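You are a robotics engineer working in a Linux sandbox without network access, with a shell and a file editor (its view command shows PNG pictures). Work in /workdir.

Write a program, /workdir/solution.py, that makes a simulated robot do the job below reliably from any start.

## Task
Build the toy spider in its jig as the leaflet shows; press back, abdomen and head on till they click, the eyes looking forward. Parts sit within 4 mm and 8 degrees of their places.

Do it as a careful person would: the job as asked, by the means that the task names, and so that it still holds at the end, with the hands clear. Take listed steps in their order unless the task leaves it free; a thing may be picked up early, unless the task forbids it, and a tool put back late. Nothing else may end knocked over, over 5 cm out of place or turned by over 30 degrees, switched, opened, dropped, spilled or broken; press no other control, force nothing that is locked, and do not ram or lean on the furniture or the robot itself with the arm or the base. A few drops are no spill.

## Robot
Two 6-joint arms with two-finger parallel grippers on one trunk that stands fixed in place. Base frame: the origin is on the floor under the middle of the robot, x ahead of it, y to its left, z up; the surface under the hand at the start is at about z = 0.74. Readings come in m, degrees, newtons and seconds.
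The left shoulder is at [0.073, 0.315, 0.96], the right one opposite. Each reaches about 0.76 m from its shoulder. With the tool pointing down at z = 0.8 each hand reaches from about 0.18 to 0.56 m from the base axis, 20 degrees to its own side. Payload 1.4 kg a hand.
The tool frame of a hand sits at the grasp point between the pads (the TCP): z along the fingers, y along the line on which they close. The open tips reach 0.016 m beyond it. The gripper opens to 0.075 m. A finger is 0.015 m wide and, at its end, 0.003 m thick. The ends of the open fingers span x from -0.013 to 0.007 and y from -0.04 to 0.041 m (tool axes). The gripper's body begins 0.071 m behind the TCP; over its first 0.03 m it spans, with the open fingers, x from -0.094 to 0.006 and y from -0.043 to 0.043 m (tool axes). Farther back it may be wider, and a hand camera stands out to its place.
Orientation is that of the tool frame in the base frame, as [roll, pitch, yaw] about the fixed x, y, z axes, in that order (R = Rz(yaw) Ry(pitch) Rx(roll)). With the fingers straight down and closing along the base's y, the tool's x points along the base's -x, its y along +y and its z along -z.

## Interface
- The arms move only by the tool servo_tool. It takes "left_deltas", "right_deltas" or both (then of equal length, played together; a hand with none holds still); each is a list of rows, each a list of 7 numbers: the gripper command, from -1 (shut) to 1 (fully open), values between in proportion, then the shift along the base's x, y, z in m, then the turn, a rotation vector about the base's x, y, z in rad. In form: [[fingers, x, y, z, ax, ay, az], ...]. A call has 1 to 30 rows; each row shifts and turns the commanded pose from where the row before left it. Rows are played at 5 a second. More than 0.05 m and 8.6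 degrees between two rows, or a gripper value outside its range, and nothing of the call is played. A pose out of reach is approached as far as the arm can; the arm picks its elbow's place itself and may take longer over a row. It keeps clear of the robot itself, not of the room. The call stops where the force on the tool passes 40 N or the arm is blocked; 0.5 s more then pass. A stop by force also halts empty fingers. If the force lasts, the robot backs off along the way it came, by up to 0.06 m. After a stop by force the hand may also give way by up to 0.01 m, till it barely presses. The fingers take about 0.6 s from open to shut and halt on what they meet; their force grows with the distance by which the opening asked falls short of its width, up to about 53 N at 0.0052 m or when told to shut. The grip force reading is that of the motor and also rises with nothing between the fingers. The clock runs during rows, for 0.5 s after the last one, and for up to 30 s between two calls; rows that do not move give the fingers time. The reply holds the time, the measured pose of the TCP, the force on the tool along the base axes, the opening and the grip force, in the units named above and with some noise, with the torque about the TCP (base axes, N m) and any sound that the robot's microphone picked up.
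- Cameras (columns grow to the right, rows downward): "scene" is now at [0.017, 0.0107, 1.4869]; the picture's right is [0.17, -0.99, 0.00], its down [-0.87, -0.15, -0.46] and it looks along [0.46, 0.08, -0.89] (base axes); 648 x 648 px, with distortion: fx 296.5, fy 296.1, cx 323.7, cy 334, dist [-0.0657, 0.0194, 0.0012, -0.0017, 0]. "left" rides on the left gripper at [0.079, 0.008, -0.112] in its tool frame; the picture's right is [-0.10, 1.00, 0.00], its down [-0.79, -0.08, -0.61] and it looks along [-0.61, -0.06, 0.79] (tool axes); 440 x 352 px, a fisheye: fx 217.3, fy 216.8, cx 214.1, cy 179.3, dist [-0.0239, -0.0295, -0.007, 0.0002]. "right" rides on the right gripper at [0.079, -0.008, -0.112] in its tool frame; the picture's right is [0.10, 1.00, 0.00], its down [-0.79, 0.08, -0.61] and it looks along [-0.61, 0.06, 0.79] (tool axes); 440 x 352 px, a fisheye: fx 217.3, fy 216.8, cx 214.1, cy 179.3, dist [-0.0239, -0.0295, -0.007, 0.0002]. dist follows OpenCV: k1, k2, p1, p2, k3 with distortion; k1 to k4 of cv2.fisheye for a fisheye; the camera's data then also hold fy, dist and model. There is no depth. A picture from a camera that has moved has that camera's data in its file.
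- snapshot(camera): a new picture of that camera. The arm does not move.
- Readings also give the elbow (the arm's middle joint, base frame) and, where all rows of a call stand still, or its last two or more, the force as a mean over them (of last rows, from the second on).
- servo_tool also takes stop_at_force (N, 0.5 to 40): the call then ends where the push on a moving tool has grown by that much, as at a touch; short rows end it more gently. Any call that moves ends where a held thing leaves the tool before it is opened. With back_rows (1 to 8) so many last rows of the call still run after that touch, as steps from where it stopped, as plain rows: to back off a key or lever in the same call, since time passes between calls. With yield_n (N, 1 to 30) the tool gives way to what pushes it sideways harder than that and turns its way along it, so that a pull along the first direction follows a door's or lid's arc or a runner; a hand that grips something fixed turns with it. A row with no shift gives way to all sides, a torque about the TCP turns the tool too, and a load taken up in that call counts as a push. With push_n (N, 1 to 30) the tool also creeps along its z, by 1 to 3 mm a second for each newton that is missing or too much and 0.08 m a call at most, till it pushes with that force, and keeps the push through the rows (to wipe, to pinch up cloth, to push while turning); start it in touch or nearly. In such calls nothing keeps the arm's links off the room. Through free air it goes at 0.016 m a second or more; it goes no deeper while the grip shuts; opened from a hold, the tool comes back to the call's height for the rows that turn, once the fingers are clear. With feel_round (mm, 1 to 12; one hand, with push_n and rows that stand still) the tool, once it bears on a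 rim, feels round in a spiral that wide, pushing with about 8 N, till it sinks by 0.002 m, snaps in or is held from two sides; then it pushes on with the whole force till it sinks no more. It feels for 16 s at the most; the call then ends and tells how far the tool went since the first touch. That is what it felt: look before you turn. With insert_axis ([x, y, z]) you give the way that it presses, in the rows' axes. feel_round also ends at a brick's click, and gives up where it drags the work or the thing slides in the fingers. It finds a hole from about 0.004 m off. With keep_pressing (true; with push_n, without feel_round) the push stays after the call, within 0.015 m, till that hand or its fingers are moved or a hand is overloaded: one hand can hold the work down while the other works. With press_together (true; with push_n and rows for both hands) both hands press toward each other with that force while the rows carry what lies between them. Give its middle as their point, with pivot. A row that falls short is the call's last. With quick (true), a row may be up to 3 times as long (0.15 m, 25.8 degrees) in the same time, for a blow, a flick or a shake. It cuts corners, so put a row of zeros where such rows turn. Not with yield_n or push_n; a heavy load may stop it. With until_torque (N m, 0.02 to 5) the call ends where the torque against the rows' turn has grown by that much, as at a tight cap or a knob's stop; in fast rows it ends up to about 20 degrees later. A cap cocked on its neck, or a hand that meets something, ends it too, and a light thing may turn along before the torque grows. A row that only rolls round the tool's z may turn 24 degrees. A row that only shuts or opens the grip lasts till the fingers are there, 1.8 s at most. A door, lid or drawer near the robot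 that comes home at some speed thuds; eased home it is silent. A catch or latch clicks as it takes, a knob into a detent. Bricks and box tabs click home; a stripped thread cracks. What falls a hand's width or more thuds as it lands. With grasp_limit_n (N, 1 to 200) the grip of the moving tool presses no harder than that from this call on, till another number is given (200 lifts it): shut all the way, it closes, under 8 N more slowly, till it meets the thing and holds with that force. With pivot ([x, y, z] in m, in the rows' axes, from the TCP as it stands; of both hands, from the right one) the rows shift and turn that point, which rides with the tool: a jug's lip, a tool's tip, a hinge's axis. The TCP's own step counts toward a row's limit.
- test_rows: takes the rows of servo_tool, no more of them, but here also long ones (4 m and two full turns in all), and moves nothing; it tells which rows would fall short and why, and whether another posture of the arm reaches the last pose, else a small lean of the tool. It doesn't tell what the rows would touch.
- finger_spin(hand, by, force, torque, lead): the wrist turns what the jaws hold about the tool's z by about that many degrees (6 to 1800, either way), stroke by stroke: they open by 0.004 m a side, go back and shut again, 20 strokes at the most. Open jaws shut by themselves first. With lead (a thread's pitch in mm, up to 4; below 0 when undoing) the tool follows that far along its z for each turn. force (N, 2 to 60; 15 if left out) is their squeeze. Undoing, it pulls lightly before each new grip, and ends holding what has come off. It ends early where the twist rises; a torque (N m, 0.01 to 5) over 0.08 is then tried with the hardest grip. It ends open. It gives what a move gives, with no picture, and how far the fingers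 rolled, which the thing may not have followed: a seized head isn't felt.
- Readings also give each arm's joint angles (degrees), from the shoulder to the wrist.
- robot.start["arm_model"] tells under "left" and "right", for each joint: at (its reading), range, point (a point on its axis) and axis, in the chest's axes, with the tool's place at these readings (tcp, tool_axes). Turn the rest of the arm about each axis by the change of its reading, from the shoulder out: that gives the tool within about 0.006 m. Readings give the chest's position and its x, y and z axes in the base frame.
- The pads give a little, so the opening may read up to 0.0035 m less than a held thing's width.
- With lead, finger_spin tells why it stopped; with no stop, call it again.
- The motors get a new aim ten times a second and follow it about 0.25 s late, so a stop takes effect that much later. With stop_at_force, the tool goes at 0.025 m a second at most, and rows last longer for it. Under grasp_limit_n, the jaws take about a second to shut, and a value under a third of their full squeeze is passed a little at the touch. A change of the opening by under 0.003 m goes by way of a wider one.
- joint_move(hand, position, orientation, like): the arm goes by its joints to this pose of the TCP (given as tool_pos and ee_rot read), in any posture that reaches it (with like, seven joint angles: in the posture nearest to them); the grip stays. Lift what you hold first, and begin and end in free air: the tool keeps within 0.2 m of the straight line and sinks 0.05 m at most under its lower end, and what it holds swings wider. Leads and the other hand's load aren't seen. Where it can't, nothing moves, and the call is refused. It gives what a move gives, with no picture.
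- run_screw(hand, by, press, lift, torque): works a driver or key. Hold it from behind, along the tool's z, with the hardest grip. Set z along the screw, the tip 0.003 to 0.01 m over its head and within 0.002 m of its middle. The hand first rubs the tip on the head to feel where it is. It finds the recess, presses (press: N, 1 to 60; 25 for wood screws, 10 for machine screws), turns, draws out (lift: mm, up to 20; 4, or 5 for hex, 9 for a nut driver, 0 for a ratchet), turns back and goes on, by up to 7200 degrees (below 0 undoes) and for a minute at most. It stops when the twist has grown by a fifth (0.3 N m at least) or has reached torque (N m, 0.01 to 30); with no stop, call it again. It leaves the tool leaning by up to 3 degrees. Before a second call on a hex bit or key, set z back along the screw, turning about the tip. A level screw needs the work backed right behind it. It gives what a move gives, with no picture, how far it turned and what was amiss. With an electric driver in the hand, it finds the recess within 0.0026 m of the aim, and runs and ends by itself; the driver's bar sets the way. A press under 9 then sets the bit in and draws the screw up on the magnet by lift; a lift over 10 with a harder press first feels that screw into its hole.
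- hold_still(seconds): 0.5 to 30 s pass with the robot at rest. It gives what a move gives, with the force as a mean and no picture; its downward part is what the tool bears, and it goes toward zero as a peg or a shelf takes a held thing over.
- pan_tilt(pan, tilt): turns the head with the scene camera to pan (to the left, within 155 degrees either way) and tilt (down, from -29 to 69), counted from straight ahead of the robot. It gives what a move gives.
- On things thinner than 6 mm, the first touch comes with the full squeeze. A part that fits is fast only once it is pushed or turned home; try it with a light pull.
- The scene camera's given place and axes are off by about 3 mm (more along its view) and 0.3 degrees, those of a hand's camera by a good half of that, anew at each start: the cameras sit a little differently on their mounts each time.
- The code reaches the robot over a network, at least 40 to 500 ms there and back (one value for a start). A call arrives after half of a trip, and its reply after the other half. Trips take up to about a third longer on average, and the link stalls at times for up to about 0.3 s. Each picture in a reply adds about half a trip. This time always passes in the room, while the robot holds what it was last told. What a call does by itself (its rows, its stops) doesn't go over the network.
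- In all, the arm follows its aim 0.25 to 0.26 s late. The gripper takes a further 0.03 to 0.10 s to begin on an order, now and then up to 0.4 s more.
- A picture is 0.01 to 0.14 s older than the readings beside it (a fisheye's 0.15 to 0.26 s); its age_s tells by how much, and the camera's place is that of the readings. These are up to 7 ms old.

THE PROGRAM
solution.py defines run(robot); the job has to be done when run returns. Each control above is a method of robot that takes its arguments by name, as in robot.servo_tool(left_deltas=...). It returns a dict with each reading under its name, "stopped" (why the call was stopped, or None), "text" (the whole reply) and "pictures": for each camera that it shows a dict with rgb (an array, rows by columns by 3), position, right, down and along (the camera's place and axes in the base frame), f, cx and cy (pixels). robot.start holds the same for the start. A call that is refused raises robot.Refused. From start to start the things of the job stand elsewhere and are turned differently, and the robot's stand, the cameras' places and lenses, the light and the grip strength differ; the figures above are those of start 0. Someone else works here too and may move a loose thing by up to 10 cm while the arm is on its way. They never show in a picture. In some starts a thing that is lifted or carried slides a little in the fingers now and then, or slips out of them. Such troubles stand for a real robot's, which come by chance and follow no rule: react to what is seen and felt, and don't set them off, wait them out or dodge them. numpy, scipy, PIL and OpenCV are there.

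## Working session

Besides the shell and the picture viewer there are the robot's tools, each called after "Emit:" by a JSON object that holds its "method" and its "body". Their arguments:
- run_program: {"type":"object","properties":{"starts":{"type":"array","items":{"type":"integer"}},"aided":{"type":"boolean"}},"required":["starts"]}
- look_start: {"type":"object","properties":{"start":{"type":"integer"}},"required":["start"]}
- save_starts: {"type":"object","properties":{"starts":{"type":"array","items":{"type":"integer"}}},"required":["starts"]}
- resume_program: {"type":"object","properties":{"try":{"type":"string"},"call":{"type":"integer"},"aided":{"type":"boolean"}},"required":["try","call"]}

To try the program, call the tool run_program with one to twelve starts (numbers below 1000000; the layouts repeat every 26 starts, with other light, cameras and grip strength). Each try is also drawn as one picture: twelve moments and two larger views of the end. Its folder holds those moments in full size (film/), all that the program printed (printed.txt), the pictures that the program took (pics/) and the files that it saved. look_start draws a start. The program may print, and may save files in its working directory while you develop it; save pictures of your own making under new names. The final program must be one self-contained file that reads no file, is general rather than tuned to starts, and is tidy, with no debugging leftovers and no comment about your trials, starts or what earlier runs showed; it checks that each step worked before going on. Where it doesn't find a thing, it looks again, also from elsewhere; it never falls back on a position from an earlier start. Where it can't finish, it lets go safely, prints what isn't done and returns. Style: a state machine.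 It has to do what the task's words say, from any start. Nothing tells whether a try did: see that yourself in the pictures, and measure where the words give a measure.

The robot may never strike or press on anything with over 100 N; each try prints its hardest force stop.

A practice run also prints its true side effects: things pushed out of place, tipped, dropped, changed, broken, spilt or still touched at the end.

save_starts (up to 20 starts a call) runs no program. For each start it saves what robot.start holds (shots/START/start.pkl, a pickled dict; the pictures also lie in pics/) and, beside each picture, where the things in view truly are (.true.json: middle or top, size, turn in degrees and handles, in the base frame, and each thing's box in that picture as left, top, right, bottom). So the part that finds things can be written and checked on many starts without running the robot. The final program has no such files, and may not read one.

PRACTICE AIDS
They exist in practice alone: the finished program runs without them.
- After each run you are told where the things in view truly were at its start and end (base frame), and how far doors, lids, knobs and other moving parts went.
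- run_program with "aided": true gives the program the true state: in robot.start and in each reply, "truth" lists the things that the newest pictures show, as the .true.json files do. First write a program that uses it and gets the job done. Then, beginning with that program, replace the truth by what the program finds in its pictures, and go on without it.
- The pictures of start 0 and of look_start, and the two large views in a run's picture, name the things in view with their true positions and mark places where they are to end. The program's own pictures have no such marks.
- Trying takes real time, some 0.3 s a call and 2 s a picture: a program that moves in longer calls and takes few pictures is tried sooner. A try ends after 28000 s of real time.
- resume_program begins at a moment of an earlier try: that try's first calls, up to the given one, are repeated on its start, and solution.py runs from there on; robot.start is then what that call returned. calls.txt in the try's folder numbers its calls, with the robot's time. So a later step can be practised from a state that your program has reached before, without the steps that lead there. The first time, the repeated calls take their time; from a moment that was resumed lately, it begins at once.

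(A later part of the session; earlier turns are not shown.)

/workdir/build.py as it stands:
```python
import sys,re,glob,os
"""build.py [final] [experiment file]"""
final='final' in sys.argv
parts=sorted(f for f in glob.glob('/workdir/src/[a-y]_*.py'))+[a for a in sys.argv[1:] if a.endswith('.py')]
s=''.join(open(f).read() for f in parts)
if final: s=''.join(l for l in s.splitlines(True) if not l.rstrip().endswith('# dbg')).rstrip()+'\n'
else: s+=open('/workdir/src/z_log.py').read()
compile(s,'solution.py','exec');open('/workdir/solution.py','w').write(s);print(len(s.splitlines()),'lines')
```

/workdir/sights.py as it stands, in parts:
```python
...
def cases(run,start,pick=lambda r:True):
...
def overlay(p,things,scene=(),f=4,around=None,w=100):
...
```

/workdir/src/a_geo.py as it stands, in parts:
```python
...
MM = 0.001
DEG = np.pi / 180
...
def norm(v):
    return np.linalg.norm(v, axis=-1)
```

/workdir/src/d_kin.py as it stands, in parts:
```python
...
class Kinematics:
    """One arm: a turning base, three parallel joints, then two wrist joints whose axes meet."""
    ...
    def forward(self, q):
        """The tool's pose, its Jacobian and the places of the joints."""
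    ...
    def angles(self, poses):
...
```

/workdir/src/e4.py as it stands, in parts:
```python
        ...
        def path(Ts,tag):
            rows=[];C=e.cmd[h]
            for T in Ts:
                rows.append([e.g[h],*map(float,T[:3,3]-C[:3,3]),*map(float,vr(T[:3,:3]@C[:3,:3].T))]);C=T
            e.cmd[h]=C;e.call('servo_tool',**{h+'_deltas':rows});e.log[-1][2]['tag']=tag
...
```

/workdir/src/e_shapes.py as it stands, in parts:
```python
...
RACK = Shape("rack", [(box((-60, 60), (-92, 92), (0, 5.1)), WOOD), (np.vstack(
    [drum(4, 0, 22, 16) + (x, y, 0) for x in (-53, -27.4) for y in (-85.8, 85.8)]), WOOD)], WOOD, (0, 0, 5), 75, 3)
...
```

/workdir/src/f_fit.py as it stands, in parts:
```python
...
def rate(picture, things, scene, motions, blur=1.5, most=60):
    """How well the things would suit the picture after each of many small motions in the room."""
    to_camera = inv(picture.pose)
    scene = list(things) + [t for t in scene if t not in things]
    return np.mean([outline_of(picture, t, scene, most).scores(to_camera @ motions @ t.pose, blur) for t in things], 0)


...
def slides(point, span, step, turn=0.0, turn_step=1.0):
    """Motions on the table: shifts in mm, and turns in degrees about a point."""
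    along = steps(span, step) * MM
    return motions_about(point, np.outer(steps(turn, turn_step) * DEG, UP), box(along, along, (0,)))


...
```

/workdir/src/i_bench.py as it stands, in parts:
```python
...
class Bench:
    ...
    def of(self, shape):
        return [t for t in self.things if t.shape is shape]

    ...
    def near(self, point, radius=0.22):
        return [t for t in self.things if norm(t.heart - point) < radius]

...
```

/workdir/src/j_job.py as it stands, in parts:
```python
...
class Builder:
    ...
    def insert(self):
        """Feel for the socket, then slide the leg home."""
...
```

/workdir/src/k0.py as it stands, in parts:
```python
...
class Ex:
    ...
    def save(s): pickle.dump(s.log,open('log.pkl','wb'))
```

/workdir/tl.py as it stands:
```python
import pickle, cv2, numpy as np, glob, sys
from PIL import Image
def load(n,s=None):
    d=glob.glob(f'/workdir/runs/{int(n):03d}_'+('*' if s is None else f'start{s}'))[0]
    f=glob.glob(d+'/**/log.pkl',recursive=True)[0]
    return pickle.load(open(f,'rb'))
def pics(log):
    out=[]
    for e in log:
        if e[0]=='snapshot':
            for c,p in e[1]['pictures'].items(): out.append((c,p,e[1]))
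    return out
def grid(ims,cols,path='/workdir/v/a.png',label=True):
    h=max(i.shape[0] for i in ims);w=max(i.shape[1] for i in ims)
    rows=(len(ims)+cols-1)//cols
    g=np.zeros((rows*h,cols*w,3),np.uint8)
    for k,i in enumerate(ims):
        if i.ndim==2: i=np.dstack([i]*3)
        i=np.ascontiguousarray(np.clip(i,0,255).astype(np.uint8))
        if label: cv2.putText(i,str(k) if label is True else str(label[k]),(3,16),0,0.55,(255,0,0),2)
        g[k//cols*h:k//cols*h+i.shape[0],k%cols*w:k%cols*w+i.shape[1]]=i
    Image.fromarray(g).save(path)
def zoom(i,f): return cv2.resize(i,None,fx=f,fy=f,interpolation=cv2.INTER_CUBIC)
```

```bash
cd /workdir && awk '/===== back/{f=1} f' runs/016_start1/notes.txt | cut -c1-220 | head -70; head -20 runs/016_start1/notes.txt | cut -c1-200
```

```text
c194 p63 ===== back left True 27 56.00 44.99
c194 p63 STATE APPROACH t=346
c196 p64 loose 0.28 back [ 0.   0.  -1.2  0.2  0.1  0. ] part [ 35.7 -13.1   0.    0.    0.    0. ] TRUE d[-33.7  15.1   0. ] z0.752 dyaw 31 tilt 0
c196 p64 TROUBLE the back is not seen where it was
c196 p64 STATE RECOVER t=350
c198 p64 TEXT stopped in row 6 (left hand): the force on the tool passed its limit at 40 N (the readings are from after the stop); the commanded pose is now the measured one stopped in row 6 (left hand): the force on the
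c198 p64 TROUBLE the left arm met something
c198 p64 STATE RECOVER t=353
c200 p64 TEXT stopped in row 4 (left hand): the force on the tool passed its limit at 40 N (the readings are from after the stop); the commanded pose is now the measured one stopped in row 4 (left hand): the force on the
c200 p64 TROUBLE the left arm met something
c200 p64 STATE RECOVER t=356
c202 p64 TEXT stopped in row 3 (left hand): the force on the tool passed its limit at 40 N (the readings are from after the stop); the commanded pose is now the measured one stopped in row 3 (left hand): the force on the
c202 p64 TROUBLE the left arm met something
c202 p64 STATE RECOVER t=358
c204 p64 TEXT stopped in row 4 (left hand): the force on the tool passed its limit at 40 N (the readings are from after the stop); the commanded pose is now the measured one stopped in row 4 (left hand): the force on the
c204 p64 TROUBLE the left arm met something
c204 p64 STATE RECOVER t=360
c206 p64 TEXT stopped in row 3 (left hand): the force on the tool passed its limit at 40 N (the readings are from after the stop); the commanded pose is now the measured one stopped in row 3 (left hand): the force on the
c206 p64 TROUBLE the left arm met something
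c206 p64 STATE RECOVER t=363
c208 p64 STATE CHOOSE t=366
c208 p64 STATE SEARCH t=366
c212 p65 settle [ -3.8   1.8 -10.7   1.    1.6   0.1] 1.00
c215 p66 settle [-2.1  1.9 -5.9  0.4  1.2  0.1] 2.30
c216 p67 hunt []
c219 p67 settle [-1.7 -1.9  0.9  0.3  0.3 -0.1] 1.90
c222 p68 settle [-1.2 -0.2  0.5  0.2  0.   0.2] 2.30
c223 p69 hunt [(0.96, 0.4, 71), (0.95, 0.39, 76), (0.93, 0.35, 94), (0.9, 0.34, 91), (0.89, 0.45, 108)]
c226 p69 settle [-2.9  1.6 -8.6 -0.6  1.6  0. ] 2.30
c229 p70 settle [-0.2 -0.2 -0.7  0.   0.3 -0.1] 0.90
c230 p71 hunt []
c233 p71 settle [-0.4 -1.4  2.3 -0.1  0.2 -0. ] 0.10
c236 p72 settle [-0.3  0.3 -1.5 -0.2  0.  -0.1] 1.70
c237 p73 hunt [(1.35, 0.48, 158), (1.34, 0.46, 158), (1.34, 0.46, 158), (1.34, 0.46, 158), (1.34, 0.46, 158)]
c240 p73 settle [-1.4 -0.3 -4.1  0.6  0.6 -0.2] 1.00
c243 p74 settle [-1.4 -0.3 -2.2  0.7  0.2 -0. ] 0.80
c244 p75 hunt [(1.68, 0.97, 0), (1.62, 0.88, 3), (1.55, 0.85, 173), (1.53, 0.83, 173), (1.51, 0.81, 174)]
c244 p75 FOUND 0.00 -2.50 TRUE d[6.6 1.5 0. ] z0.752 dyaw 33 tilt 0
c246 p75 settle [-0.9 -0.8 -1.9  0.1  0.5 -0.1] 1.50
c249 p76 settle [-0.3 -0.6 -1.7  0.4 -0.  -0.2] 2.10
c250 p77 hunt []
c252 p77 settle [-2.3 -0.6 -3.3 -0.3  0.7 -0.3] 0.30
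c255 p78 settle [-1.2  0.1 -3.  -0.   0.3 -0. ] 2.00
c256 p79 hunt []
c259 p79 settle [-0.9 -1.5  0.3  0.1  0.2 -0.1] 2.00
c262 p80 settle [-2.   0.3  0.6 -0.2  0.1  0. ] 1.50
c263 p81 hunt []
c266 p81 settle [-0.6  0.4 -1.8  0.   0.4 -0. ] 2.60
c269 p82 settle [ 0.2 -0.6 -1.3 -0.3  0.1  0.1] 1.80
c270 p83 hunt []
c272 p83 settle [-2.9  1.3 -7.2  1.3  0.9  0. ] 0.20
c275 p84 settle [-0.8 -0.3 -0.3  0.4  0.1 -0.2] 1.10
c276 p85 hunt [(1.17, 0.43, 63), (1.11, 0.37, 64), (1.1, 0.38, 64), (1.07, 0.34, 64), (0.85, 0.15, 134)]
c278 p85 settle [-2.2 -0.5 -4.4  0.3  1.2  0.1] 1.60
c281 p86 settle [-1.3 -0.  -1.9 -0.   0.4  0.2] 1.10
c282 p87 hunt [(1.61, 0.62, 158), (1.55, 0.56, 161), (1.54, 0.55, 158), (1.47, 0.48, 156), (0.99, 0.0, 150)]
c282 p87 FOUND 158.50 0.00 TRUE d[ 179.5 -305.6  -12. ] z0.752 dyaw 71 tilt 0
c284 p87 settle [-1.  -0.8 -0.5 -0.4  0.4 -0. ] 1.40
c287 p88 settle [-0.2 -0.3  0.6 -0.3 -0.1 -0.1] 1.20
c288 p89 hunt []
c291 p89 settle [-0.3  0.1  0.3 -0.2  0.3 -0.1] 2.30
c294 p90 settle [-1.1  0.6  0.4 -0.2  0.2  0.3] 2.40
c295 p91 hunt []
c297 p91 settle [0.  0.1 0.6 0.  0.4 0.2] 1.00
c300 p92 settle [-0.6  0.2 -0.9 -0.1 -0.2  0. ] 0.50
c301 p93 hunt [(0.92, 0.22, 76), (0.92, 0.15, 93), (0.91, 0.25, 53), (0.88, 0.15, 102), (0.85, 0.18, 80)]
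c304 p93 settle [-0.2  0.  -2.6 -1.2  0.3  0.1] 1.80
c307 p94 settle [-0.5  0.2 -0.1 -0.3  0.   0.2] 1.50
c308 p95 hunt []
c311 p95 settle [-0.4  0.6 -0.5 -0.   0.4  0.2] 1.20
c0 p-1 STATE CHOOSE t=0
c0 p-1 STATE SURVEY t=0
c3 p0 found belly [72.5 31.4 17.5 11.6]
c3 p0 found rack [60.9 60.7 56.9 56.3]
c3 p0 found rack [56.9 56.3 36.6 35.7]
c3 p0 found abdomen [73.3 61.3 41.7 33.7]
c3 p0 found back [95.8 95.7 51.6 51. ]
c3 p0 found head [83.8 83.7 83.1 82.6]
c3 p0 found twine [74.9]
c3 p0 STATE CHOOSE t=3
c3 p0 STATE CALIBRATE t=3
c5 p1 mount [-0.7  1.8  0.1  0.1  0.   0.1]
c7 p2 mount [-0.  -0.1 -0.7  0.   0.   0. ]
c9 p2 settle [ 0.6  1.2 -2.5  0.   0.2  0.4] 3.10
c10 p3 jig 0.97 0.90 [-5.1  2.3  5.7  1.5 -2.1 -0.2] belly [ 0.6  0.  -0.1]
c10 p3 STATE CHOOSE t=19
c10 p3 STATE CALIBRATE t=19
c13 p4 mount [ 1.4  1.4 -1.9  0.   0.1 -0.1]
c15 p5 mount [ 0.2 -0.1 -0.9 -0.  -0.   0. ]
c17 p5 settle [ 0.4 -0.2 -1.5 -0.2  0.1 -0.2] 1.20
```

```bash
cd /workdir && cat show.py; python3 show.py 16 1 64,66,67,74,75,76 1
```

```text
"""show.py run start pic[,pic..] [zoom [w h [cx cy]]] [raw]"""
from tl import *
raw='raw' in sys.argv;a=[x for x in sys.argv if x!='raw']
n,s=int(a[1]),int(a[2]);idx=[int(x) for x in a[3].split(',')];f=float(a[4]) if len(a)>4 else 1.5
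L=load(n,s);P=pics(L);TR=pickle.load(open(f'/workdir/runs/{n:03d}_start{s}/traces.pkl','rb'));ims=[]
for i in idx:
    rgb=P[i][1]['rgb'];im=zoom((255*(rgb/255.)**.75).astype(np.uint8),f)
    for uv,ok in ({t[1]:t[2:] for t in TR if t[0]==i%len(P)}.values() if not raw else []):
        for p,k in zip(uv,ok): cv2.circle(im,tuple(np.round((p+.5)*f-.5).astype(int)),int(f>2.5),(0,255,255) if k else (255,0,0),-1)
    if len(a)>6:
        w,h=int(a[5]),int(a[6]);cx,cy=(int(a[7]),int(a[8])) if len(a)>8 else (214,140)
        im=im[max(0,int((cy-h/2)*f)):int((cy+h/2)*f),max(0,int((cx-w/2)*f)):int((cx+w/2)*f)]
    ims.append(im)
grid(ims,max(1,min(len(ims),int(1700//ims[0].shape[1]))),label=idx)
```

View /workdir/v/a.png

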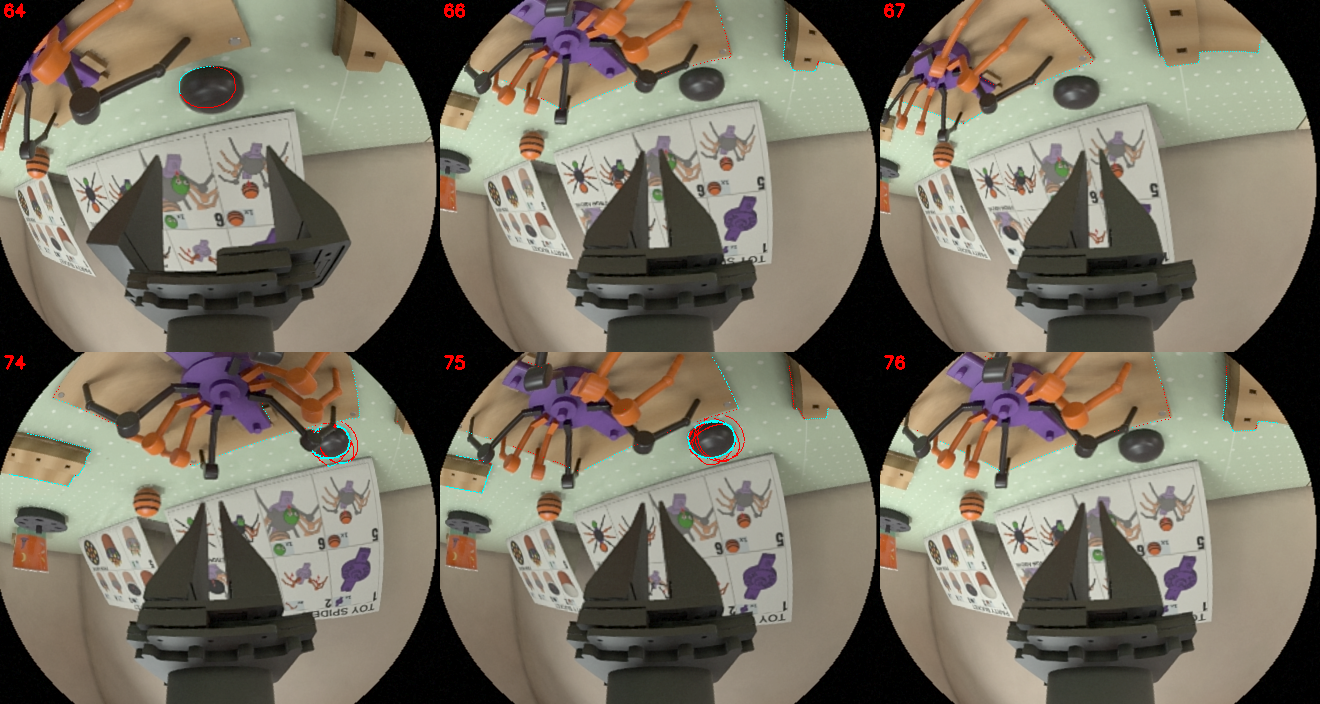

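```bash
cd /workdir && cat src/d_kin.py; python3 - <<'E'
from tl import *
L=load(16,1)
for i in list(range(190,213)):
    n,r,k=L[i]
    if n=='snapshot': print(i,n);continue
    print(i,len(k.get('left_deltas',[])),r['left_tool_pos'],r['left_ee_rot'],r['left_force'],r['left_joint angles'],(r['stopped'] or '')[:30])
print(L[198][1]['text'][:900])
E
sed -n 355,364p runs/016_start1/notes.txt | cut -c1-200
```

```text
# ---------------------------------------------------------------- the arm's geometry

class Kinematics:
    """One arm: a turning base, three parallel joints, then two wrist joints whose axes meet."""

    def __init__(self, start, hand):
        model = start["arm_model"][hand]
        chest = pose(np.array(start["chest axes"]).T, start["chest position"])
        self.used = [i for i, (low, high) in enumerate(model["range"]) if high > low]
        self.rest = np.array(model["at"])[self.used] * DEG
        self.limits = np.array(model["range"])[self.used] * DEG
        self.points = apply(chest, np.array(model["point"])[self.used])
        self.axes = unit(np.array(model["axis"])[self.used] @ chest[:3, :3].T)
        self.tool = chest @ pose(np.array(model["tool_axes"]).T, model["tcp"])
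        self.tool[:3, :3] = rot(rotvec(self.tool[:3, :3]))
        p = self.points
        wrist = p[5] + self.axes[5] * ((p[4] - p[5]) @ self.axes[5])
        self.base, self.wrist = p[0], apply(inv(self.tool), wrist)
        self.shoulder = complex(norm((p[1] - p[0])[:2]), p[1, 2] - p[0, 2])
        self.links = norm(p[2] - p[1]), norm(p[3] - p[2]), norm(wrist - p[3])
        self.zero = self.angles(self.tool[None])[0][0]
        self.signs = np.sign(wrap(self.angles(self.forward(self.rest + 0.01)[0][None])[0][0] - self.zero))

    def forward(self, q):
        """The tool's pose, its Jacobian and the places of the joints."""
        T, axes, points = np.eye(4), [], []
        for axis, point, turn in zip(self.axes, self.points, q - self.rest):
            axes.append(T[:3, :3] @ axis)
            points.append(apply(T, point))
            R = rot(axis * turn)
            T = T @ pose(R, point - R @ point)
        T = T @ self.tool
        return T, np.c_[np.cross(axes, T[:3, 3] - points), axes].T, np.array(points)

    def angles(self, poses):
        wrist = poses[:, :3, :3] @ self.wrist + poses[:, :3, 3] - self.base
        out = unit(wrist * (1, 1, 0))
        side = np.cross(UP, out)
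        x, y, z = np.moveaxis(poses[:, :3, :3], -1, 0)
        pitch = np.arctan2(z[:, 2], (z * out).sum(1))
        a, b, c = self.links
        span = (wrist * out).sum(1) + 1j * wrist[:, 2] - c * np.exp(1j * pitch) - self.shoulder
        elbow = np.arccos(np.clip((np.abs(span) ** 2 - a * a - b * b) / (2 * a * b), -1, 1))
        upper = np.angle(span) + np.arctan2(b * np.sin(elbow), a + b * np.cos(elbow))
        return np.c_[heading(out.T), upper, elbow, pitch - upper + elbow, np.arcsin((z * side).sum(1).clip(-1, 1)),
                     np.arctan2((x * side).sum(1), (y * side).sum(1))], a + b - np.abs(span)

    def inverse(self, poses):
        """Joint angles for one pose or many."""
        poses = np.asarray(poses)
        q = self.rest + self.signs * (self.angles(poses.reshape(-1, 4, 4))[0] - self.zero)
        middle = self.limits.mean(1)
        return (middle + wrap(q - middle)).reshape(poses.shape[:-2] + (6,))

    def margin(self, poses, offsets=0.0):
        """How far inside its reach each pose lies: degrees to a joint's end, or half the mm to full stretch."""
        poses = np.asarray(poses).reshape(-1, 4, 4)
        q = self.inverse(poses) - offsets
        ends = np.minimum(q - self.limits[:, 0], self.limits[:, 1] - q).min(1) / DEG
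        return np.minimum(ends, self.angles(poses)[1] / (2 * MM))


190 snapshot
191 1 [0.5051, 0.009, 0.8588] [178.9, 59.6, -136.2] [-5.0, 6.7, 0.8] [46.3, 73.0, 0.0, 26.8, 82.6, 149.5, 92.1] 
192 17 [0.5338, -0.0045, 0.8735] [-178.1, 33.5, 150.9] [2.9, -2.4, -0.4] [32.5, 48.5, 0.0, 63.7, 34.3, 90.0, 2.8] 
193 12 [0.5342, -0.0057, 0.867] [-178.1, 34.1, 150.7] [0.0, 0.5, 2.1] [32.6, 48.4, 0.0, 65.5, 32.0, 90.0, 2.7] 
194 snapshot
195 10 [0.6933, 0.0609, 0.8625] [-177.6, 50.6, 166.0] [-9.7, 3.4, 0.0] [21.2, 69.3, 0.0, 35.3, 24.8, 93.1, 4.5] 
196 snapshot
197 2 [0.6941, 0.0604, 0.8649] [-177.6, 50.9, 166.0] [-9.7, 3.3, -0.1] [21.2, 69.3, 0.0, 35.1, 24.8, 93.1, 4.5] 
198 6 [0.6826, 0.0632, 0.8475] [-178.4, 45.9, 165.2] [3.5, -1.0, 0.3] [21.3, 72.6, 0.0, 29.6, 32.0, 93.0, 4.5] stopped in row 6 (left hand): 
199 2 [0.678, 0.0653, 0.8378] [-178.6, 44.4, 165.1] [9.4, -2.9, -0.9] [21.3, 72.8, 0.0, 30.4, 32.4, 93.0, 4.5] 
200 4 [0.6709, 0.0697, 0.8315] [-178.4, 41.8, 165.7] [-9.4, 3.6, -3.1] [21.1, 73.7, 0.0, 28.6, 35.9, 92.9, 5.0] stopped in row 4 (left hand): 
201 2 [0.6699, 0.0701, 0.8333] [-178.5, 41.6, 165.5] [6.7, -2.9, -0.6] [21.1, 73.6, 0.0, 28.3, 36.5, 92.9, 4.9] 
202 6 [0.6645, 0.0712, 0.8292] [-178.7, 40.1, 165.3] [9.4, -2.9, -1.2] [21.1, 73.4, 0.0, 29.0, 37.5, 92.8, 4.9] stopped in row 3 (left hand): 
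203 2 [0.6652, 0.0711, 0.831] [-178.7, 40.4, 165.3] [9.6, -3.9, -1.5] [21.1, 73.2, 0.0, 29.2, 37.2, 92.8, 4.9] 
204 6 [0.6615, 0.0737, 0.8276] [-178.9, 39.1, 165.3] [-9.1, 2.9, -2.9] [21.0, 73.4, 0.0, 29.0, 38.6, 92.8, 4.9] stopped in row 4 (left hand): 
205 2 [0.6631, 0.0731, 0.8315] [-178.8, 39.7, 165.4] [9.8, -3.6, -1.9] [21.0, 73.3, 0.0, 28.6, 38.5, 92.9, 4.9] 
206 6 [0.6567, 0.076, 0.821] [-179.1, 37.6, 165.2] [-8.5, 4.0, -6.6] [21.0, 73.9, 0.0, 28.8, 39.9, 92.9, 4.9] stopped in row 3 (left hand): 
207 2 [0.6581, 0.0752, 0.8286] [-178.9, 38.9, 165.3] [9.8, -3.6, -0.1] [21.0, 71.6, 0.0, 32.1, 37.5, 92.9, 4.9] 
208 7 [0.664, 0.0724, 0.8662] [-178.6, 41.6, 165.5] [-10.1, 4.9, 0.4] [21.1, 69.9, 0.0, 28.4, 40.2, 92.9, 4.9] 
209 20 [0.2667, 0.4647, 0.9688] [176.7, 6.8, -179.2] [2.4, 1.8, 1.0] [-34.0, -0.7, 0.0, 107.2, 66.1, 89.1, -32.9] 
210 snapshot
211 22 [0.6069, 0.0381, 0.8949] [-177.6, 47.6, 160.8] [-2.8, 1.2, 0.7] [26.0, 46.6, 0.0, 69.0, 16.9, 92.6, 4.6] 
212 13 [0.606, 0.0359, 0.8845] [-177.3, 47.4, 161.4] [0.1, -1.2, 1.0] [26.3, 47.4, 0.0, 70.0, 15.2, 93.0, 5.2] 
t: 353.4
left_tool_pos: [0.6826, 0.0632, 0.8475]
left_ee_rot: [-178.4, 45.9, 165.2]
left_force: [3.5, -1.0, 0.3]
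left_moment: [-0.03, 0.03, 0.0]
left_width: 0.0751
left_grasp_force: 0.0
left_joint angles: [21.3, 72.6, 0.0, 29.6, 32.0, 93.0, 4.5]
left_elbow: [0.3129, 0.2009, 1.0388]
right_tool_pos: [0.2663, -0.4464, 0.9582]
right_ee_rot: [178.7, -2.0, -179.3]
right_force: [-0.2, -0.1, 1.0]
right_moment: [-0.01, 0.01, 0.01]
right_width: 0.0129
right_grasp_force: 0.1
right_joint angles: [-30.3, 6.2, 0.0, 103.4, 72.8, 89.9, -31.0]
right_elbow: [0.1019, -0.3238, 1.2219]
left joints allow a turn about the tool's z of: [120.0, -110.0]
chest position: [-0.0001, 0.0002, 0.96]
chest axes: [[1.0, 0.0, 0.0], [0.0, 1.0, 0.0], [0.0, 0.0, 1.0]]
head pan, tilt: [4.6, 60.4]
stops so far: 1, the hardest at 40 N
stopped in row 6 (left hand): the force on the tool passed its limit at 40 N (the readings are 
c194 p63 FITTED short leg 0.93 [ 0.6 -0.4  0.  -1.1 -0.7  0.1] TRUE d[ 1.1  1.2 -0.7] z0.775 dyaw -0 tilt 0
c194 p63 FITTED long leg 0.93 [ 0.3  0.1  0.8 -0.8 -0.7  1.6] TRUE d[ 1.5  1.1 -1.2] z0.777 dyaw -1 tilt 0
c194 p63 FITTED long leg 0.89 [ 0.   0.1  0.1 -0.3 -1.2  1.6] TRUE d[ 3.1  1.5 -1.2] z0.777 dyaw -1 tilt 0
c194 p63 FITTED short leg 0.93 [-0.1 -0.3  0.6  0.1 -0.5 -0.6] TRUE d[ 2.3  3.6 -0.8] z0.775 dyaw 1 tilt 0
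c194 p63 FITTED short leg 0.96 [-0.2  0.3  1.3  0.7 -0.7  0.3] TRUE d[ 2.1  3.1 -1.8] z0.775 dyaw -0 tilt 0
c194 p63 FITTED long leg 0.73 [ 0.2 -0.2  0.2  0.1 -0.  -0.8] TRUE d[ 0.8  2.5 -0.6] z0.777 dyaw -0 tilt 0
c194 p63 FITTED long leg 0.92 [ 0.4 -0.3  0.4 -0.3 -1.1 -0.7] TRUE d[ 3.2  2.4 -1.2] z0.777 dyaw -0 tilt 0
c194 p63 STATE CHOOSE t=346
c194 p63 STATE PLAN t=346
c194 p63 ===== back left True 27 56.00 44.99
```

```bash
cd /workdir && python3 - <<'E'
from tl import *
np.set_printoptions(precision=4,suppress=True,linewidth=200)
L=load(16,1)
for i in (198,200,206,208):
    print(i,np.array(L[i][2]['left_deltas']).sum(0),len(L[i][2]['left_deltas']))
print(L[198][1]['text'][780:1500])
print(L[0][1]['arm_model']['left']['range'])
E
python3 -c "
from PIL import Image
im=Image.open('/workdir/runs/016_start1/film.png');print(im.size)"; ls runs/016_start1/film; grep -n "^19[4-9]\|^20[0-9]" runs/016_start1/calls.txt | cut -c1-120
```

```text
198 [ 6.      0.0023 -0.0014  0.0262 -0.0016 -0.0048 -0.0066] 6
200 [ 4.     -0.0034  0.0013  0.0129  0.0079  0.0257 -0.0033] 4
206 [ 6.      0.0017 -0.001   0.0263 -0.0052 -0.0087 -0.0033] 6
208 [ 7.      0.0023 -0.0015  0.0301 -0.0095 -0.0202 -0.0045] 7
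: 1, the hardest at 40 N
stopped in row 6 (left hand): the force on the tool passed its limit at 40 N (the readings are from after the stop); the commanded pose is now the measured one
[[-148.0, 173.0], [-88.0, 118.0], [0.0, 0.0], [2.0, 175.0], [-88.0, 88.0], [2.0, 178.0], [-118.0, 118.0]]
(1280, 1000)
00_0s.png
01_25s.png
02_63s.png
03_89s.png
04_114s.png
05_143s.png
06_208s.png
07_263s.png
08_327s.png
09_391s.png
10_550s.png
11_605s.png
194:194 346.0 s snapshot
195:195 349.6 s servo_tool
196:196 349.7 s snapshot
197:197 350.9 s servo_tool
198:198 353.4 s servo_tool
199:199 354.4 s servo_tool
200:200 355.9 s servo_tool
201:201 356.9 s servo_tool
202:202 358.1 s servo_tool
203:203 359.1 s servo_tool
204:204 360.3 s servo_tool
205:205 361.3 s servo_tool
206:206 362.7 s servo_tool
207:207 363.8 s servo_tool
208:208 365.8 s servo_tool
209:209 370.4 s servo_tool
```

```bash
cd /workdir && cat > t10.py <<'E'
from tl import *
np.set_printoptions(precision=1,suppress=True,linewidth=200)
for d in sorted(sum((glob.glob(f'runs/{int(r):03d}_*') for r in sys.argv[1:]),[])):
    L=load(int(d[5:8]),int(d.split('start')[1]));out=[]
    for h in('left','right'):
        R=[(r[h+'_joint angles'][3],np.linalg.norm(r[h+'_force']),i,bool(r['stopped'])) for i,(n,r,k) in enumerate(L) if h+'_deltas' in k]
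        R.sort();out.append(' '.join(f"{a:.0f}:{f:.0f}{'!'*s}" for a,f,i,s in R[:7]))
    print(d[5:],' | '.join(out))
E
python3 t10.py 14 15 16; python3 - <<'E'
import sys;sys.path.insert(0,'/workdir')
from dev import *
L=load(16,1);k=Kinematics(L[0][1],'left');print(k.links)
for e in (10,15,20,25,30,35,40,45): 
    q=np.radians([21,69,e,25,93,4]);print(e,k.angles(k.forward(q)[0][None])[1]*1000)
E
```

```text
014_start11 48:11 49:8 54:3 56:7 57:9 57:2 57:2 | 44:9 51:9 53:10 54:7 56:2 57:4 58:2
014_start12 49:7 50:1 53:8 55:8 57:7 58:7 58:9 | 37:9 48:4 48:4 48:2 49:5 49:2 49:3
014_start13 55:6 55:2 56:3 57:2 57:2 58:10 58:2 | 55:7 61:3 61:1 62:4 62:5 62:2 63:2
014_start14 45:4 50:12 51:2 51:4 52:3 52:2 52:8 | 59:6 61:4 66:5 67:5 68:1 68:1 68:10
014_start15 48:12 54:8 56:4 56:3 56:6 56:10 56:10 | 46:2 49:4 50:8 50:5 51:4 52:10 53:6
014_start16 40:8 41:9 47:4 50:7 50:6 50:10 52:2 | 52:11 60:2 60:2 60:1 60:3 61:8 62:7
014_start2 56:1 59:7 68:1 68:2 68:2 68:7 69:2 | 49:2 50:2 51:8 51:1 52:9 53:7 54:6
014_start5 51:6 52:6 56:7 57:4 58:9 60:5 60:2 | 48:7 50:1 51:4 52:8 52:9 53:3 53:5
014_start6 44:7 48:2 49:7 49:8 49:7 52:5 55:3 | 39:8 40:10 41:2 41:2 42:5 42:7 44:6
014_start7 14:1 14:1 15:3 16:3 21:6 22:3 23:4 | 45:8 47:7 51:2 52:4 55:2 55:3 55:2
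014_start8 46:10 54:9 54:2 56:2 58:7 59:2 59:3 | 40:8 42:12 42:10 43:7 43:2 43:5 44:11
014_start9 42:5 48:6 50:9 50:7 52:9 54:2 54:9 | 42:8 45:3 46:6 47:5 48:1 48:10 48:2
015_start17 47:8 48:2 48:11 51:1 52:7 52:8 52:7 | 19:2 21:1 23:2 24:7 29:7 29:5 29:4
015_start19 37:10 48:2 51:4 54:4 54:5 54:2 54:8 | 41:3 50:8 53:6 53:9 54:1 54:7 55:3
015_start20 53:8 54:7 54:8 55:8 58:7 59:2 59:4 | 40:8 44:1 46:8 49:8 50:2 51:10 52:2
015_start22 44:8 45:8 53:5 56:2 56:3 56:3 58:3 | 52:3 56:8 57:9 57:7 59:5 59:6 59:8
015_start24 30:5 33:2 35:7 36:8 36:2 36:8 37:8 | 49:2 50:2 53:6 54:3 54:8 54:6 56:3
015_start3 40:7 45:5 48:5 48:3 48:3 48:5 48:3 | 54:3 54:2 56:9 56:7 57:5 58:4 58:8
016_start1 27:8 28:7 28:11 29:11! 29:11 29:11! 29:10! | 49:4 56:8 57:7 58:2 60:2 60:2 61:3
016_start10 34:3 40:5 42:9 45:3 45:9 46:8 47:2 | 45:1 46:4 48:5 50:10 50:2 51:2 52:3
016_start17 47:10 48:8 51:2 51:6 52:7 52:6 52:1 | 45:9 45:6 47:5 48:2 49:7 49:2 50:5
016_start18 50:7 54:5 56:3 56:8 56:3 56:4 56:4 | 48:7 50:6 50:12 50:2 50:7 50:6 51:9
016_start19 41:8 45:9 49:8 53:10 54:9 54:2 54:2 | 41:7 50:9 52:1 52:10 53:2 53:2 54:3
016_start21 23:3 23:4 25:4 26:7 30:8 31:5 52:8 | 50:3 50:8 50:7 53:3 54:8 54:2 55:5
016_start23 45:7 47:8 49:7 50:8 51:4 52:7 53:8 | 28:2 28:7 29:2 29:6 30:1 30:7 43:6
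016_start24 52:8 53:5 54:7 56:3 56:6 56:3 57:2 | 49:5 52:7 54:6 54:8 55:7 56:8 57:3
016_start25 39:2 41:7 44:9 46:5 49:9 50:2 51:5 | 42:10 42:9 45:5 48:8 49:3 49:1 50:2
016_start3 42:4 47:8 48:7 48:2 48:5 49:2 50:6 | 47:5 53:5 54:2 54:7 56:5 56:2 56:7
016_start4 37:3 41:3 43:8 45:12 46:8 46:7 46:4 | 49:7 50:9 56:3 58:5 59:2 60:1 60:2
016_start8 46:8 52:5 54:4 54:7 55:2 57:1 58:2 | 46:9 49:7 49:3 50:4 51:9 54:5 54:5
(np.float64(0.2639553939589035), np.float64(0.25222055824218614), np.float64(0.07392966353339916))
10 [0.277]
15 [0.029]
20 [0.763]
25 [2.478]
30 [5.171]
35 [8.835]
40 [13.465]
45 [19.051]
```

```bash
cd /workdir && cat > solution.py <<'E'
def run(robot):
    robot.snapshot(camera="scene")
    robot.snapshot(camera="right")
    for i in range(8):
        r=robot.servo_tool(left_deltas=[[1,0,0,0.004,0,0,0],[1,0,0,0,0,0,0],[1,0,0,0,0,0,0]])
        print(r['left_tool_pos'],r['left_ee_rot'],r['left_force'],r['left_moment'],r['left_joint angles'],r['stopped'], r['text'].split('\n')[-1][:200])
        if r['stopped']: break
    robot.pan_tilt(pan=5,tilt=40)
    robot.snapshot(camera="scene")
E
```

```text
(no output)
```

Emit:
{"method": "resume_program", "body": {"try": "016_start1", "call": 197, "aided": true}}

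```text
start 1: the program ran to its end; ended at 361 s after 11 calls; force stops 1, the hardest at 40 N; side effects: none; picture: runs/017_start1/film.png
truly, at the start (base frame, m): short leg middle [0.522, 0.242, 0.775], turned 86.0 degrees; short leg middle [0.568, 0.239, 0.775], turned 86.0 degrees; long leg middle [0.615, 0.244, 0.777], turned 86.0 degrees; long leg middle [0.661, 0.242, 0.777], turned 86.0 degrees; short leg middle [0.381, -0.242, 0.775], turned -84.0 degrees; short leg middle [0.427, -0.237, 0.775], turned -84.0 degrees; long leg middle [0.473, -0.24, 0.777], turned -84.0 degrees; long leg middle [0.519, -0.235, 0.777], turned -84.0 degrees; spider back middle [0.702, 0.072, 0.752], turned 125.0 degrees; spider abdomen middle [0.68, -0.224, 0.764], turned -76.0 degrees; spider head middle [0.359, -0.061, 0.756], turned 128.0 degrees; house side middle [0.31, 0.62, 0.779], turned -90.0 degrees; bare tree middle [0.385, 0.62, 0.796], turned -90.0 degrees; slotted block middle [0.385, 0.62, 0.748], turned -90.0 degrees; window gable middle [0.46, 0.62, 0.811], turned -90.0 degrees; ball of twine middle [0.542, 0.381, 0.776], turned -94.0 degrees
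truly, at the end (base frame, m): short leg middle [0.571, 0.062, 0.775], turned 75.0 degrees; short leg middle [0.54, 0.062, 0.775], turned 105.0 degrees; long leg middle [0.508, 0.052, 0.777], turned 134.0 degrees; long leg middle [0.604, 0.051, 0.777], turned 44.0 degrees; short leg middle [0.571, -0.053, 0.775], turned -75.0 degrees; short leg middle [0.54, -0.053, 0.775], turned -105.0 degrees; long leg middle [0.509, -0.044, 0.777], turned -134.0 degrees; long leg middle [0.604, -0.042, 0.777], turned -44.0 degrees; spider back middle [0.702, 0.072, 0.752], turned 125.0 degrees; spider abdomen middle [0.68, -0.224, 0.764], turned -76.0 degrees; spider head middle [0.359, -0.061, 0.756], turned 128.0 degrees; spider belly middle [0.559, 0.004, 0.762], turned -90.0 degrees; leg block middle [0.593, 0.243, 0.751], turned -94.0 degrees; leaflet middle [0.869, -0.068, 0.873], turned -90.0 degrees; ball of twine middle [0.542, 0.381, 0.776], turned -94.0 degrees; treat insert middle [0.545, -0.54, 0.764], turned -80.0 degrees
[0.695, 0.0601, 0.8682] [-177.5, 51.0, 166.0] [-11.6, 5.7, -0.9] [0.02, -0.05, -0.08] [21.2, 69.6, 0.0, 33.8, 25.6, 93.1, 4.5] None head pan, tilt: [4.6, 60.4]
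[0.6948, 0.06, 0.8722] [-177.5, 51.0, 166.0] [-7.9, 3.7, -0.2] [0.0, -0.05, -0.06] [21.2, 69.7, 0.0, 32.7, 26.6, 93.1, 4.5] None head pan, tilt: [4.6, 60.4]
[0.695, 0.0602, 0.8753] [-177.5, 50.9, 166.0] [-3.1, 1.8, 0.4] [-0.05, -0.07, 0.01] [21.2, 69.8, 0.0, 31.7, 27.6, 93.1, 4.5] None head pan, tilt: [4.6, 60.4]
[0.6943, 0.0601, 0.8805] [-177.5, 51.0, 166.0] [-8.5, 3.3, -0.3] [-0.02, -0.04, -0.07] [21.2, 69.5, 0.0, 31.3, 28.2, 93.1, 4.5] None head pan, tilt: [4.6, 60.4]
[0.6946, 0.0595, 0.8842] [-177.5, 51.1, 166.0] [-8.6, 3.5, 0.0] [-0.04, -0.08, -0.07] [21.2, 69.8, 0.0, 29.8, 29.3, 93.1, 4.5] None head pan, tilt: [4.6, 60.4]
[0.694, 0.0596, 0.8847] [-177.6, 50.7, 165.9] [-16.4, 7.4, -1.5] [-0.02, -0.04, -0.04] [21.3, 70.3, 0.0, 28.4, 30.6, 93.2, 4.6] None head pan, tilt: [4.6, 60.4]
[0.6894, 0.0613, 0.8752] [-177.9, 49.0, 165.7] [7.8, -4.4, 0.1] [0.03, 0.09, -0.02] [21.3, 70.7, 0.0, 28.7, 31.6, 93.1, 4.5] stopped in row 3 (left hand): the force on the tool passed its limit at 40 N (the readings are from after the stop); the commanded pose is now the measured one stopped in row 3 (left hand): the force on the tool passed its limit at 40 N (the readings are from after the stop); the commanded pose is now the measured one
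```

```bash
cd /workdir && ls runs/017_start1/pics runs/017_start1/film | tail -20; python3 - <<'E'
from PIL import Image
import glob
f=sorted(glob.glob('/workdir/runs/017_start1/pics/*scene.png'))[-1]
a=Image.open(f).convert('RGB').crop((130,150,450,470)).resize((640,640))
b=Image.open('/workdir/runs/017_start1/film.png').convert('RGB');b=b.crop((0,b.size[1]-400,1280,b.size[1]))
o=Image.new('RGB',(1280,1040));o.paste(a,(0,0));o.paste(b,(0,640));o.save('/workdir/v/a.png')
E
```

```text
00_0s.png
01_33s.png
02_49s.png
03_76s.png
04_95s.png
05_120s.png
06_143s.png
07_185s.png
08_220s.png
09_278s.png
10_327s.png
11_361s.png

runs/017_start1/pics:
235_scene.json
235_scene.png
236_right.json
236_right.png
245_scene.json
245_scene.png
```

View /workdir/v/a.png

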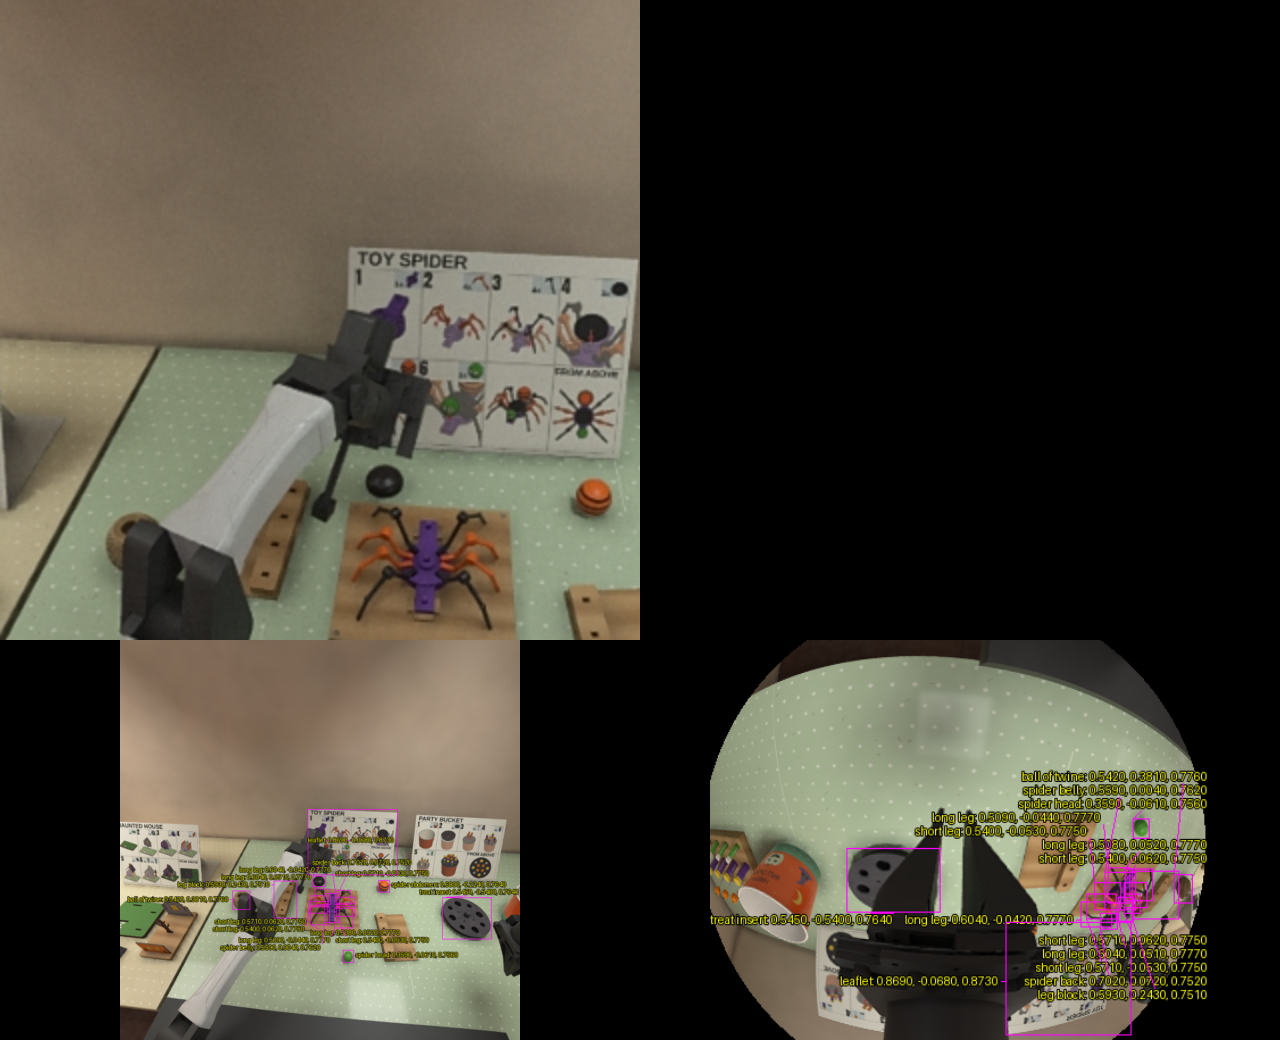

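```bash
cd /workdir && cat > solution.py <<'E'
import numpy as np
def run(robot):
    def go(d,n=1,rest=0,turn=(0,0,0)):
        r=robot.servo_tool(left_deltas=[[1,*map(float,d),*turn]]*n+[[1,0,0,0,0,0,0]]*rest)
        print(r['left_tool_pos'],r['left_force'],r['left_joint angles'][:5],(r['stopped'] or '')[:16],'reach' in r['text']);return r
    out=np.array([np.cos(.37),-np.sin(.37),0])
    go(-out*.01,4)
    go([0.007,0.03,0],4,turn=(0,0,.05))
    out=np.array([np.cos(.17),-np.sin(.17),0])
    go(out*.01,3)
    for i in range(9):
        r=go(out*.003,1,1)
        if r['stopped']: break
    go(-out*.01,4)
    go([0,0,.02],3)
    for i in range(12):
        r=go(out*.004,1,1)
        if r['stopped']: break
E
```

```text
(no output)
```

Emit:
{"method": "resume_program", "body": {"try": "016_start1", "call": 197, "aided": true}}

```text
start 1: the program ran to its end; ended at 374 s after 20 calls; force stops 2, the hardest at 40 N; side effects: none; picture: runs/018_start1/film.png
truly, at the start (base frame, m): short leg middle [0.522, 0.242, 0.775], turned 86.0 degrees; short leg middle [0.568, 0.239, 0.775], turned 86.0 degrees; long leg middle [0.615, 0.244, 0.777], turned 86.0 degrees; long leg middle [0.661, 0.242, 0.777], turned 86.0 degrees; short leg middle [0.381, -0.242, 0.775], turned -84.0 degrees; short leg middle [0.427, -0.237, 0.775], turned -84.0 degrees; long leg middle [0.473, -0.24, 0.777], turned -84.0 degrees; long leg middle [0.519, -0.235, 0.777], turned -84.0 degrees; spider back middle [0.702, 0.072, 0.752], turned 125.0 degrees; spider abdomen middle [0.68, -0.224, 0.764], turned -76.0 degrees; spider head middle [0.359, -0.061, 0.756], turned 128.0 degrees; house side middle [0.31, 0.62, 0.779], turned -90.0 degrees; bare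 tree middle [0.385, 0.62, 0.796], turned -90.0 degrees; slotted block middle [0.385, 0.62, 0.748], turned -90.0 degrees; window gable middle [0.46, 0.62, 0.811], turned -90.0 degrees; ball of twine middle [0.542, 0.381, 0.776], turned -94.0 degrees
truly, at the end (base frame, m): short leg middle [0.571, 0.062, 0.775], turned 75.0 degrees; short leg middle [0.54, 0.062, 0.775], turned 105.0 degrees; long leg middle [0.508, 0.052, 0.777], turned 134.0 degrees; long leg middle [0.604, 0.051, 0.777], turned 44.0 degrees; short leg middle [0.571, -0.053, 0.775], turned -75.0 degrees; short leg middle [0.54, -0.053, 0.775], turned -105.0 degrees; long leg middle [0.509, -0.044, 0.777], turned -134.0 degrees; long leg middle [0.604, -0.042, 0.777], turned -44.0 degrees; spider back middle [0.702, 0.072, 0.752], turned 125.0 degrees; spider abdomen middle [0.68, -0.224, 0.764], turned -76.0 degrees; spider head middle [0.359, -0.061, 0.756], turned 128.0 degrees; leg block middle [0.593, 0.243, 0.751], turned -94.0 degrees; ball of twine middle [0.542, 0.381, 0.776], turned -94.0 degrees; spider belly middle [0.559, 0.004, 0.762], turned -90.0 degrees; leaflet middle [0.869, -0.068, 0.873], turned -90.0 degrees; treat insert middle [0.545, -0.54, 0.764], turned -80.0 degrees
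[0.6542, 0.0746, 0.8591] [8.6, -3.4, -0.5] [21.3, 55.0, 0.0, 63.3, 12.0]  False
[0.6857, 0.1943, 0.863] [-8.2, 1.5, 1.4] [10.2, 53.8, 0.0, 65.5, 9.9]  False
[0.713, 0.19, 0.8601] [-10.7, 2.2, -0.5] [10.2, 62.7, 0.0, 48.9, 17.9]  False
[0.7179, 0.1901, 0.8641] [-9.8, 1.4, 0.8] [10.1, 63.8, 0.0, 46.2, 19.0]  False
[0.7204, 0.1886, 0.8633] [-10.3, 1.3, -0.8] [10.2, 65.0, 0.0, 43.9, 20.1]  False
[0.7233, 0.1879, 0.8625] [-9.7, 0.9, -0.1] [10.2, 66.6, 0.0, 40.9, 21.6]  False
[0.7263, 0.1871, 0.8631] [-10.7, 1.5, -0.7] [10.2, 68.0, 0.0, 38.2, 22.8]  False
[0.7295, 0.1868, 0.8635] [-9.3, 1.3, 0.3] [10.2, 69.8, 0.0, 34.5, 24.8]  False
[0.731, 0.1868, 0.8618] [-10.3, 2.0, 0.2] [10.2, 71.3, 0.0, 31.7, 26.2]  False
[0.7256, 0.1883, 0.8437] [1.3, 1.0, -4.5] [10.1, 73.4, 0.0, 30.1, 28.4] stopped in row 2 False
[0.6863, 0.1948, 0.8491] [9.6, -2.4, -1.9] [10.2, 56.3, 0.0, 62.7, 12.1]  False
[0.6918, 0.1937, 0.918] [8.4, -0.4, -0.1] [10.2, 52.9, 0.0, 54.2, 22.1]  False
[0.6938, 0.1933, 0.9182] [-8.4, 0.9, -0.7] [10.2, 53.7, 0.0, 52.8, 22.9]  False
[0.698, 0.1928, 0.9177] [-6.5, 1.8, 0.7] [10.1, 55.2, 0.0, 50.0, 24.1]  False
[0.7022, 0.1916, 0.9176] [-7.1, -0.1, -1.0] [10.2, 56.8, 0.0, 47.1, 25.4]  False
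[0.7063, 0.1913, 0.9179] [-9.0, 1.7, -0.3] [10.2, 58.6, 0.0, 43.7, 27.0]  False
[0.7106, 0.1908, 0.9178] [-10.9, 1.7, -2.2] [10.1, 60.5, 0.0, 40.1, 28.7]  False
[0.7142, 0.1898, 0.9179] [-11.1, 1.5, -0.7] [10.1, 62.4, 0.0, 36.5, 30.4]  False
[0.7179, 0.19, 0.9171] [-11.4, 2.7, -0.9] [10.1, 64.9, 0.0, 31.6, 32.9]  False
[0.7143, 0.1898, 0.8977] [10.9, -2.2, -0.5] [10.2, 67.6, 0.0, 29.2, 35.2] stopped in row 2 False
```

```bash
cd /workdir && python3 build.py; time python3 grab.py 16 && cat > t11.py <<'E'
from sights import *
for r,b,arm,ps,t in cases(16,1,lambda r:r['k']=='sight' and r['p']==64):
    p=ps[0];ims=[overlay(p,[t,b.jig,b.belly]+b.of(RACK),b.things,f=2)]
    print(arm.error[:6]/DEG,arm.error[6:]/MM,np.sqrt(np.diag(arm.doubt))[:6]/DEG)
    M=slides(t.heart,36,2);s=rate(p,[t],b.near(t.heart),M).reshape(37,37)
    print(s.max());ims.append(cv2.resize(np.dstack([(s*400).clip(0,255).astype(np.uint8)]*3),(704,704),interpolation=0))
    grid(ims,2)
E
python3 t11.py; grep -h " loose " runs/016_*/notes.txt | awk '$4<0.7' | cut -c1-200
```

```text
1864 lines
[-0.4  1.9 -2.   5.8 -0.1 -1.4] [ 9.9  0.3 -2.4] [0.1 0.3 0.4 0.2 0.1 0.1]
0.37735015
c196 p64 loose 0.28 back [ 0.   0.  -1.2  0.2  0.1  0. ] part [ 35.7 -13.1   0.    0.    0.    0. ] TRUE d[-33.7  15.1   0. ] z0.752 dyaw 31 tilt 0
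c251 p83 loose 0.68 head [-0.  -0.   1.2  0.1 -0.  -0. ] part [ -1.   -2.7   0.    0.    0.  -15. ] TRUE d[ 1.2 -0.9 -0.6] z0.756 dyaw 46 tilt 0
real	3m52.568s
user	7m35.290s
sys	0m3.333s
```

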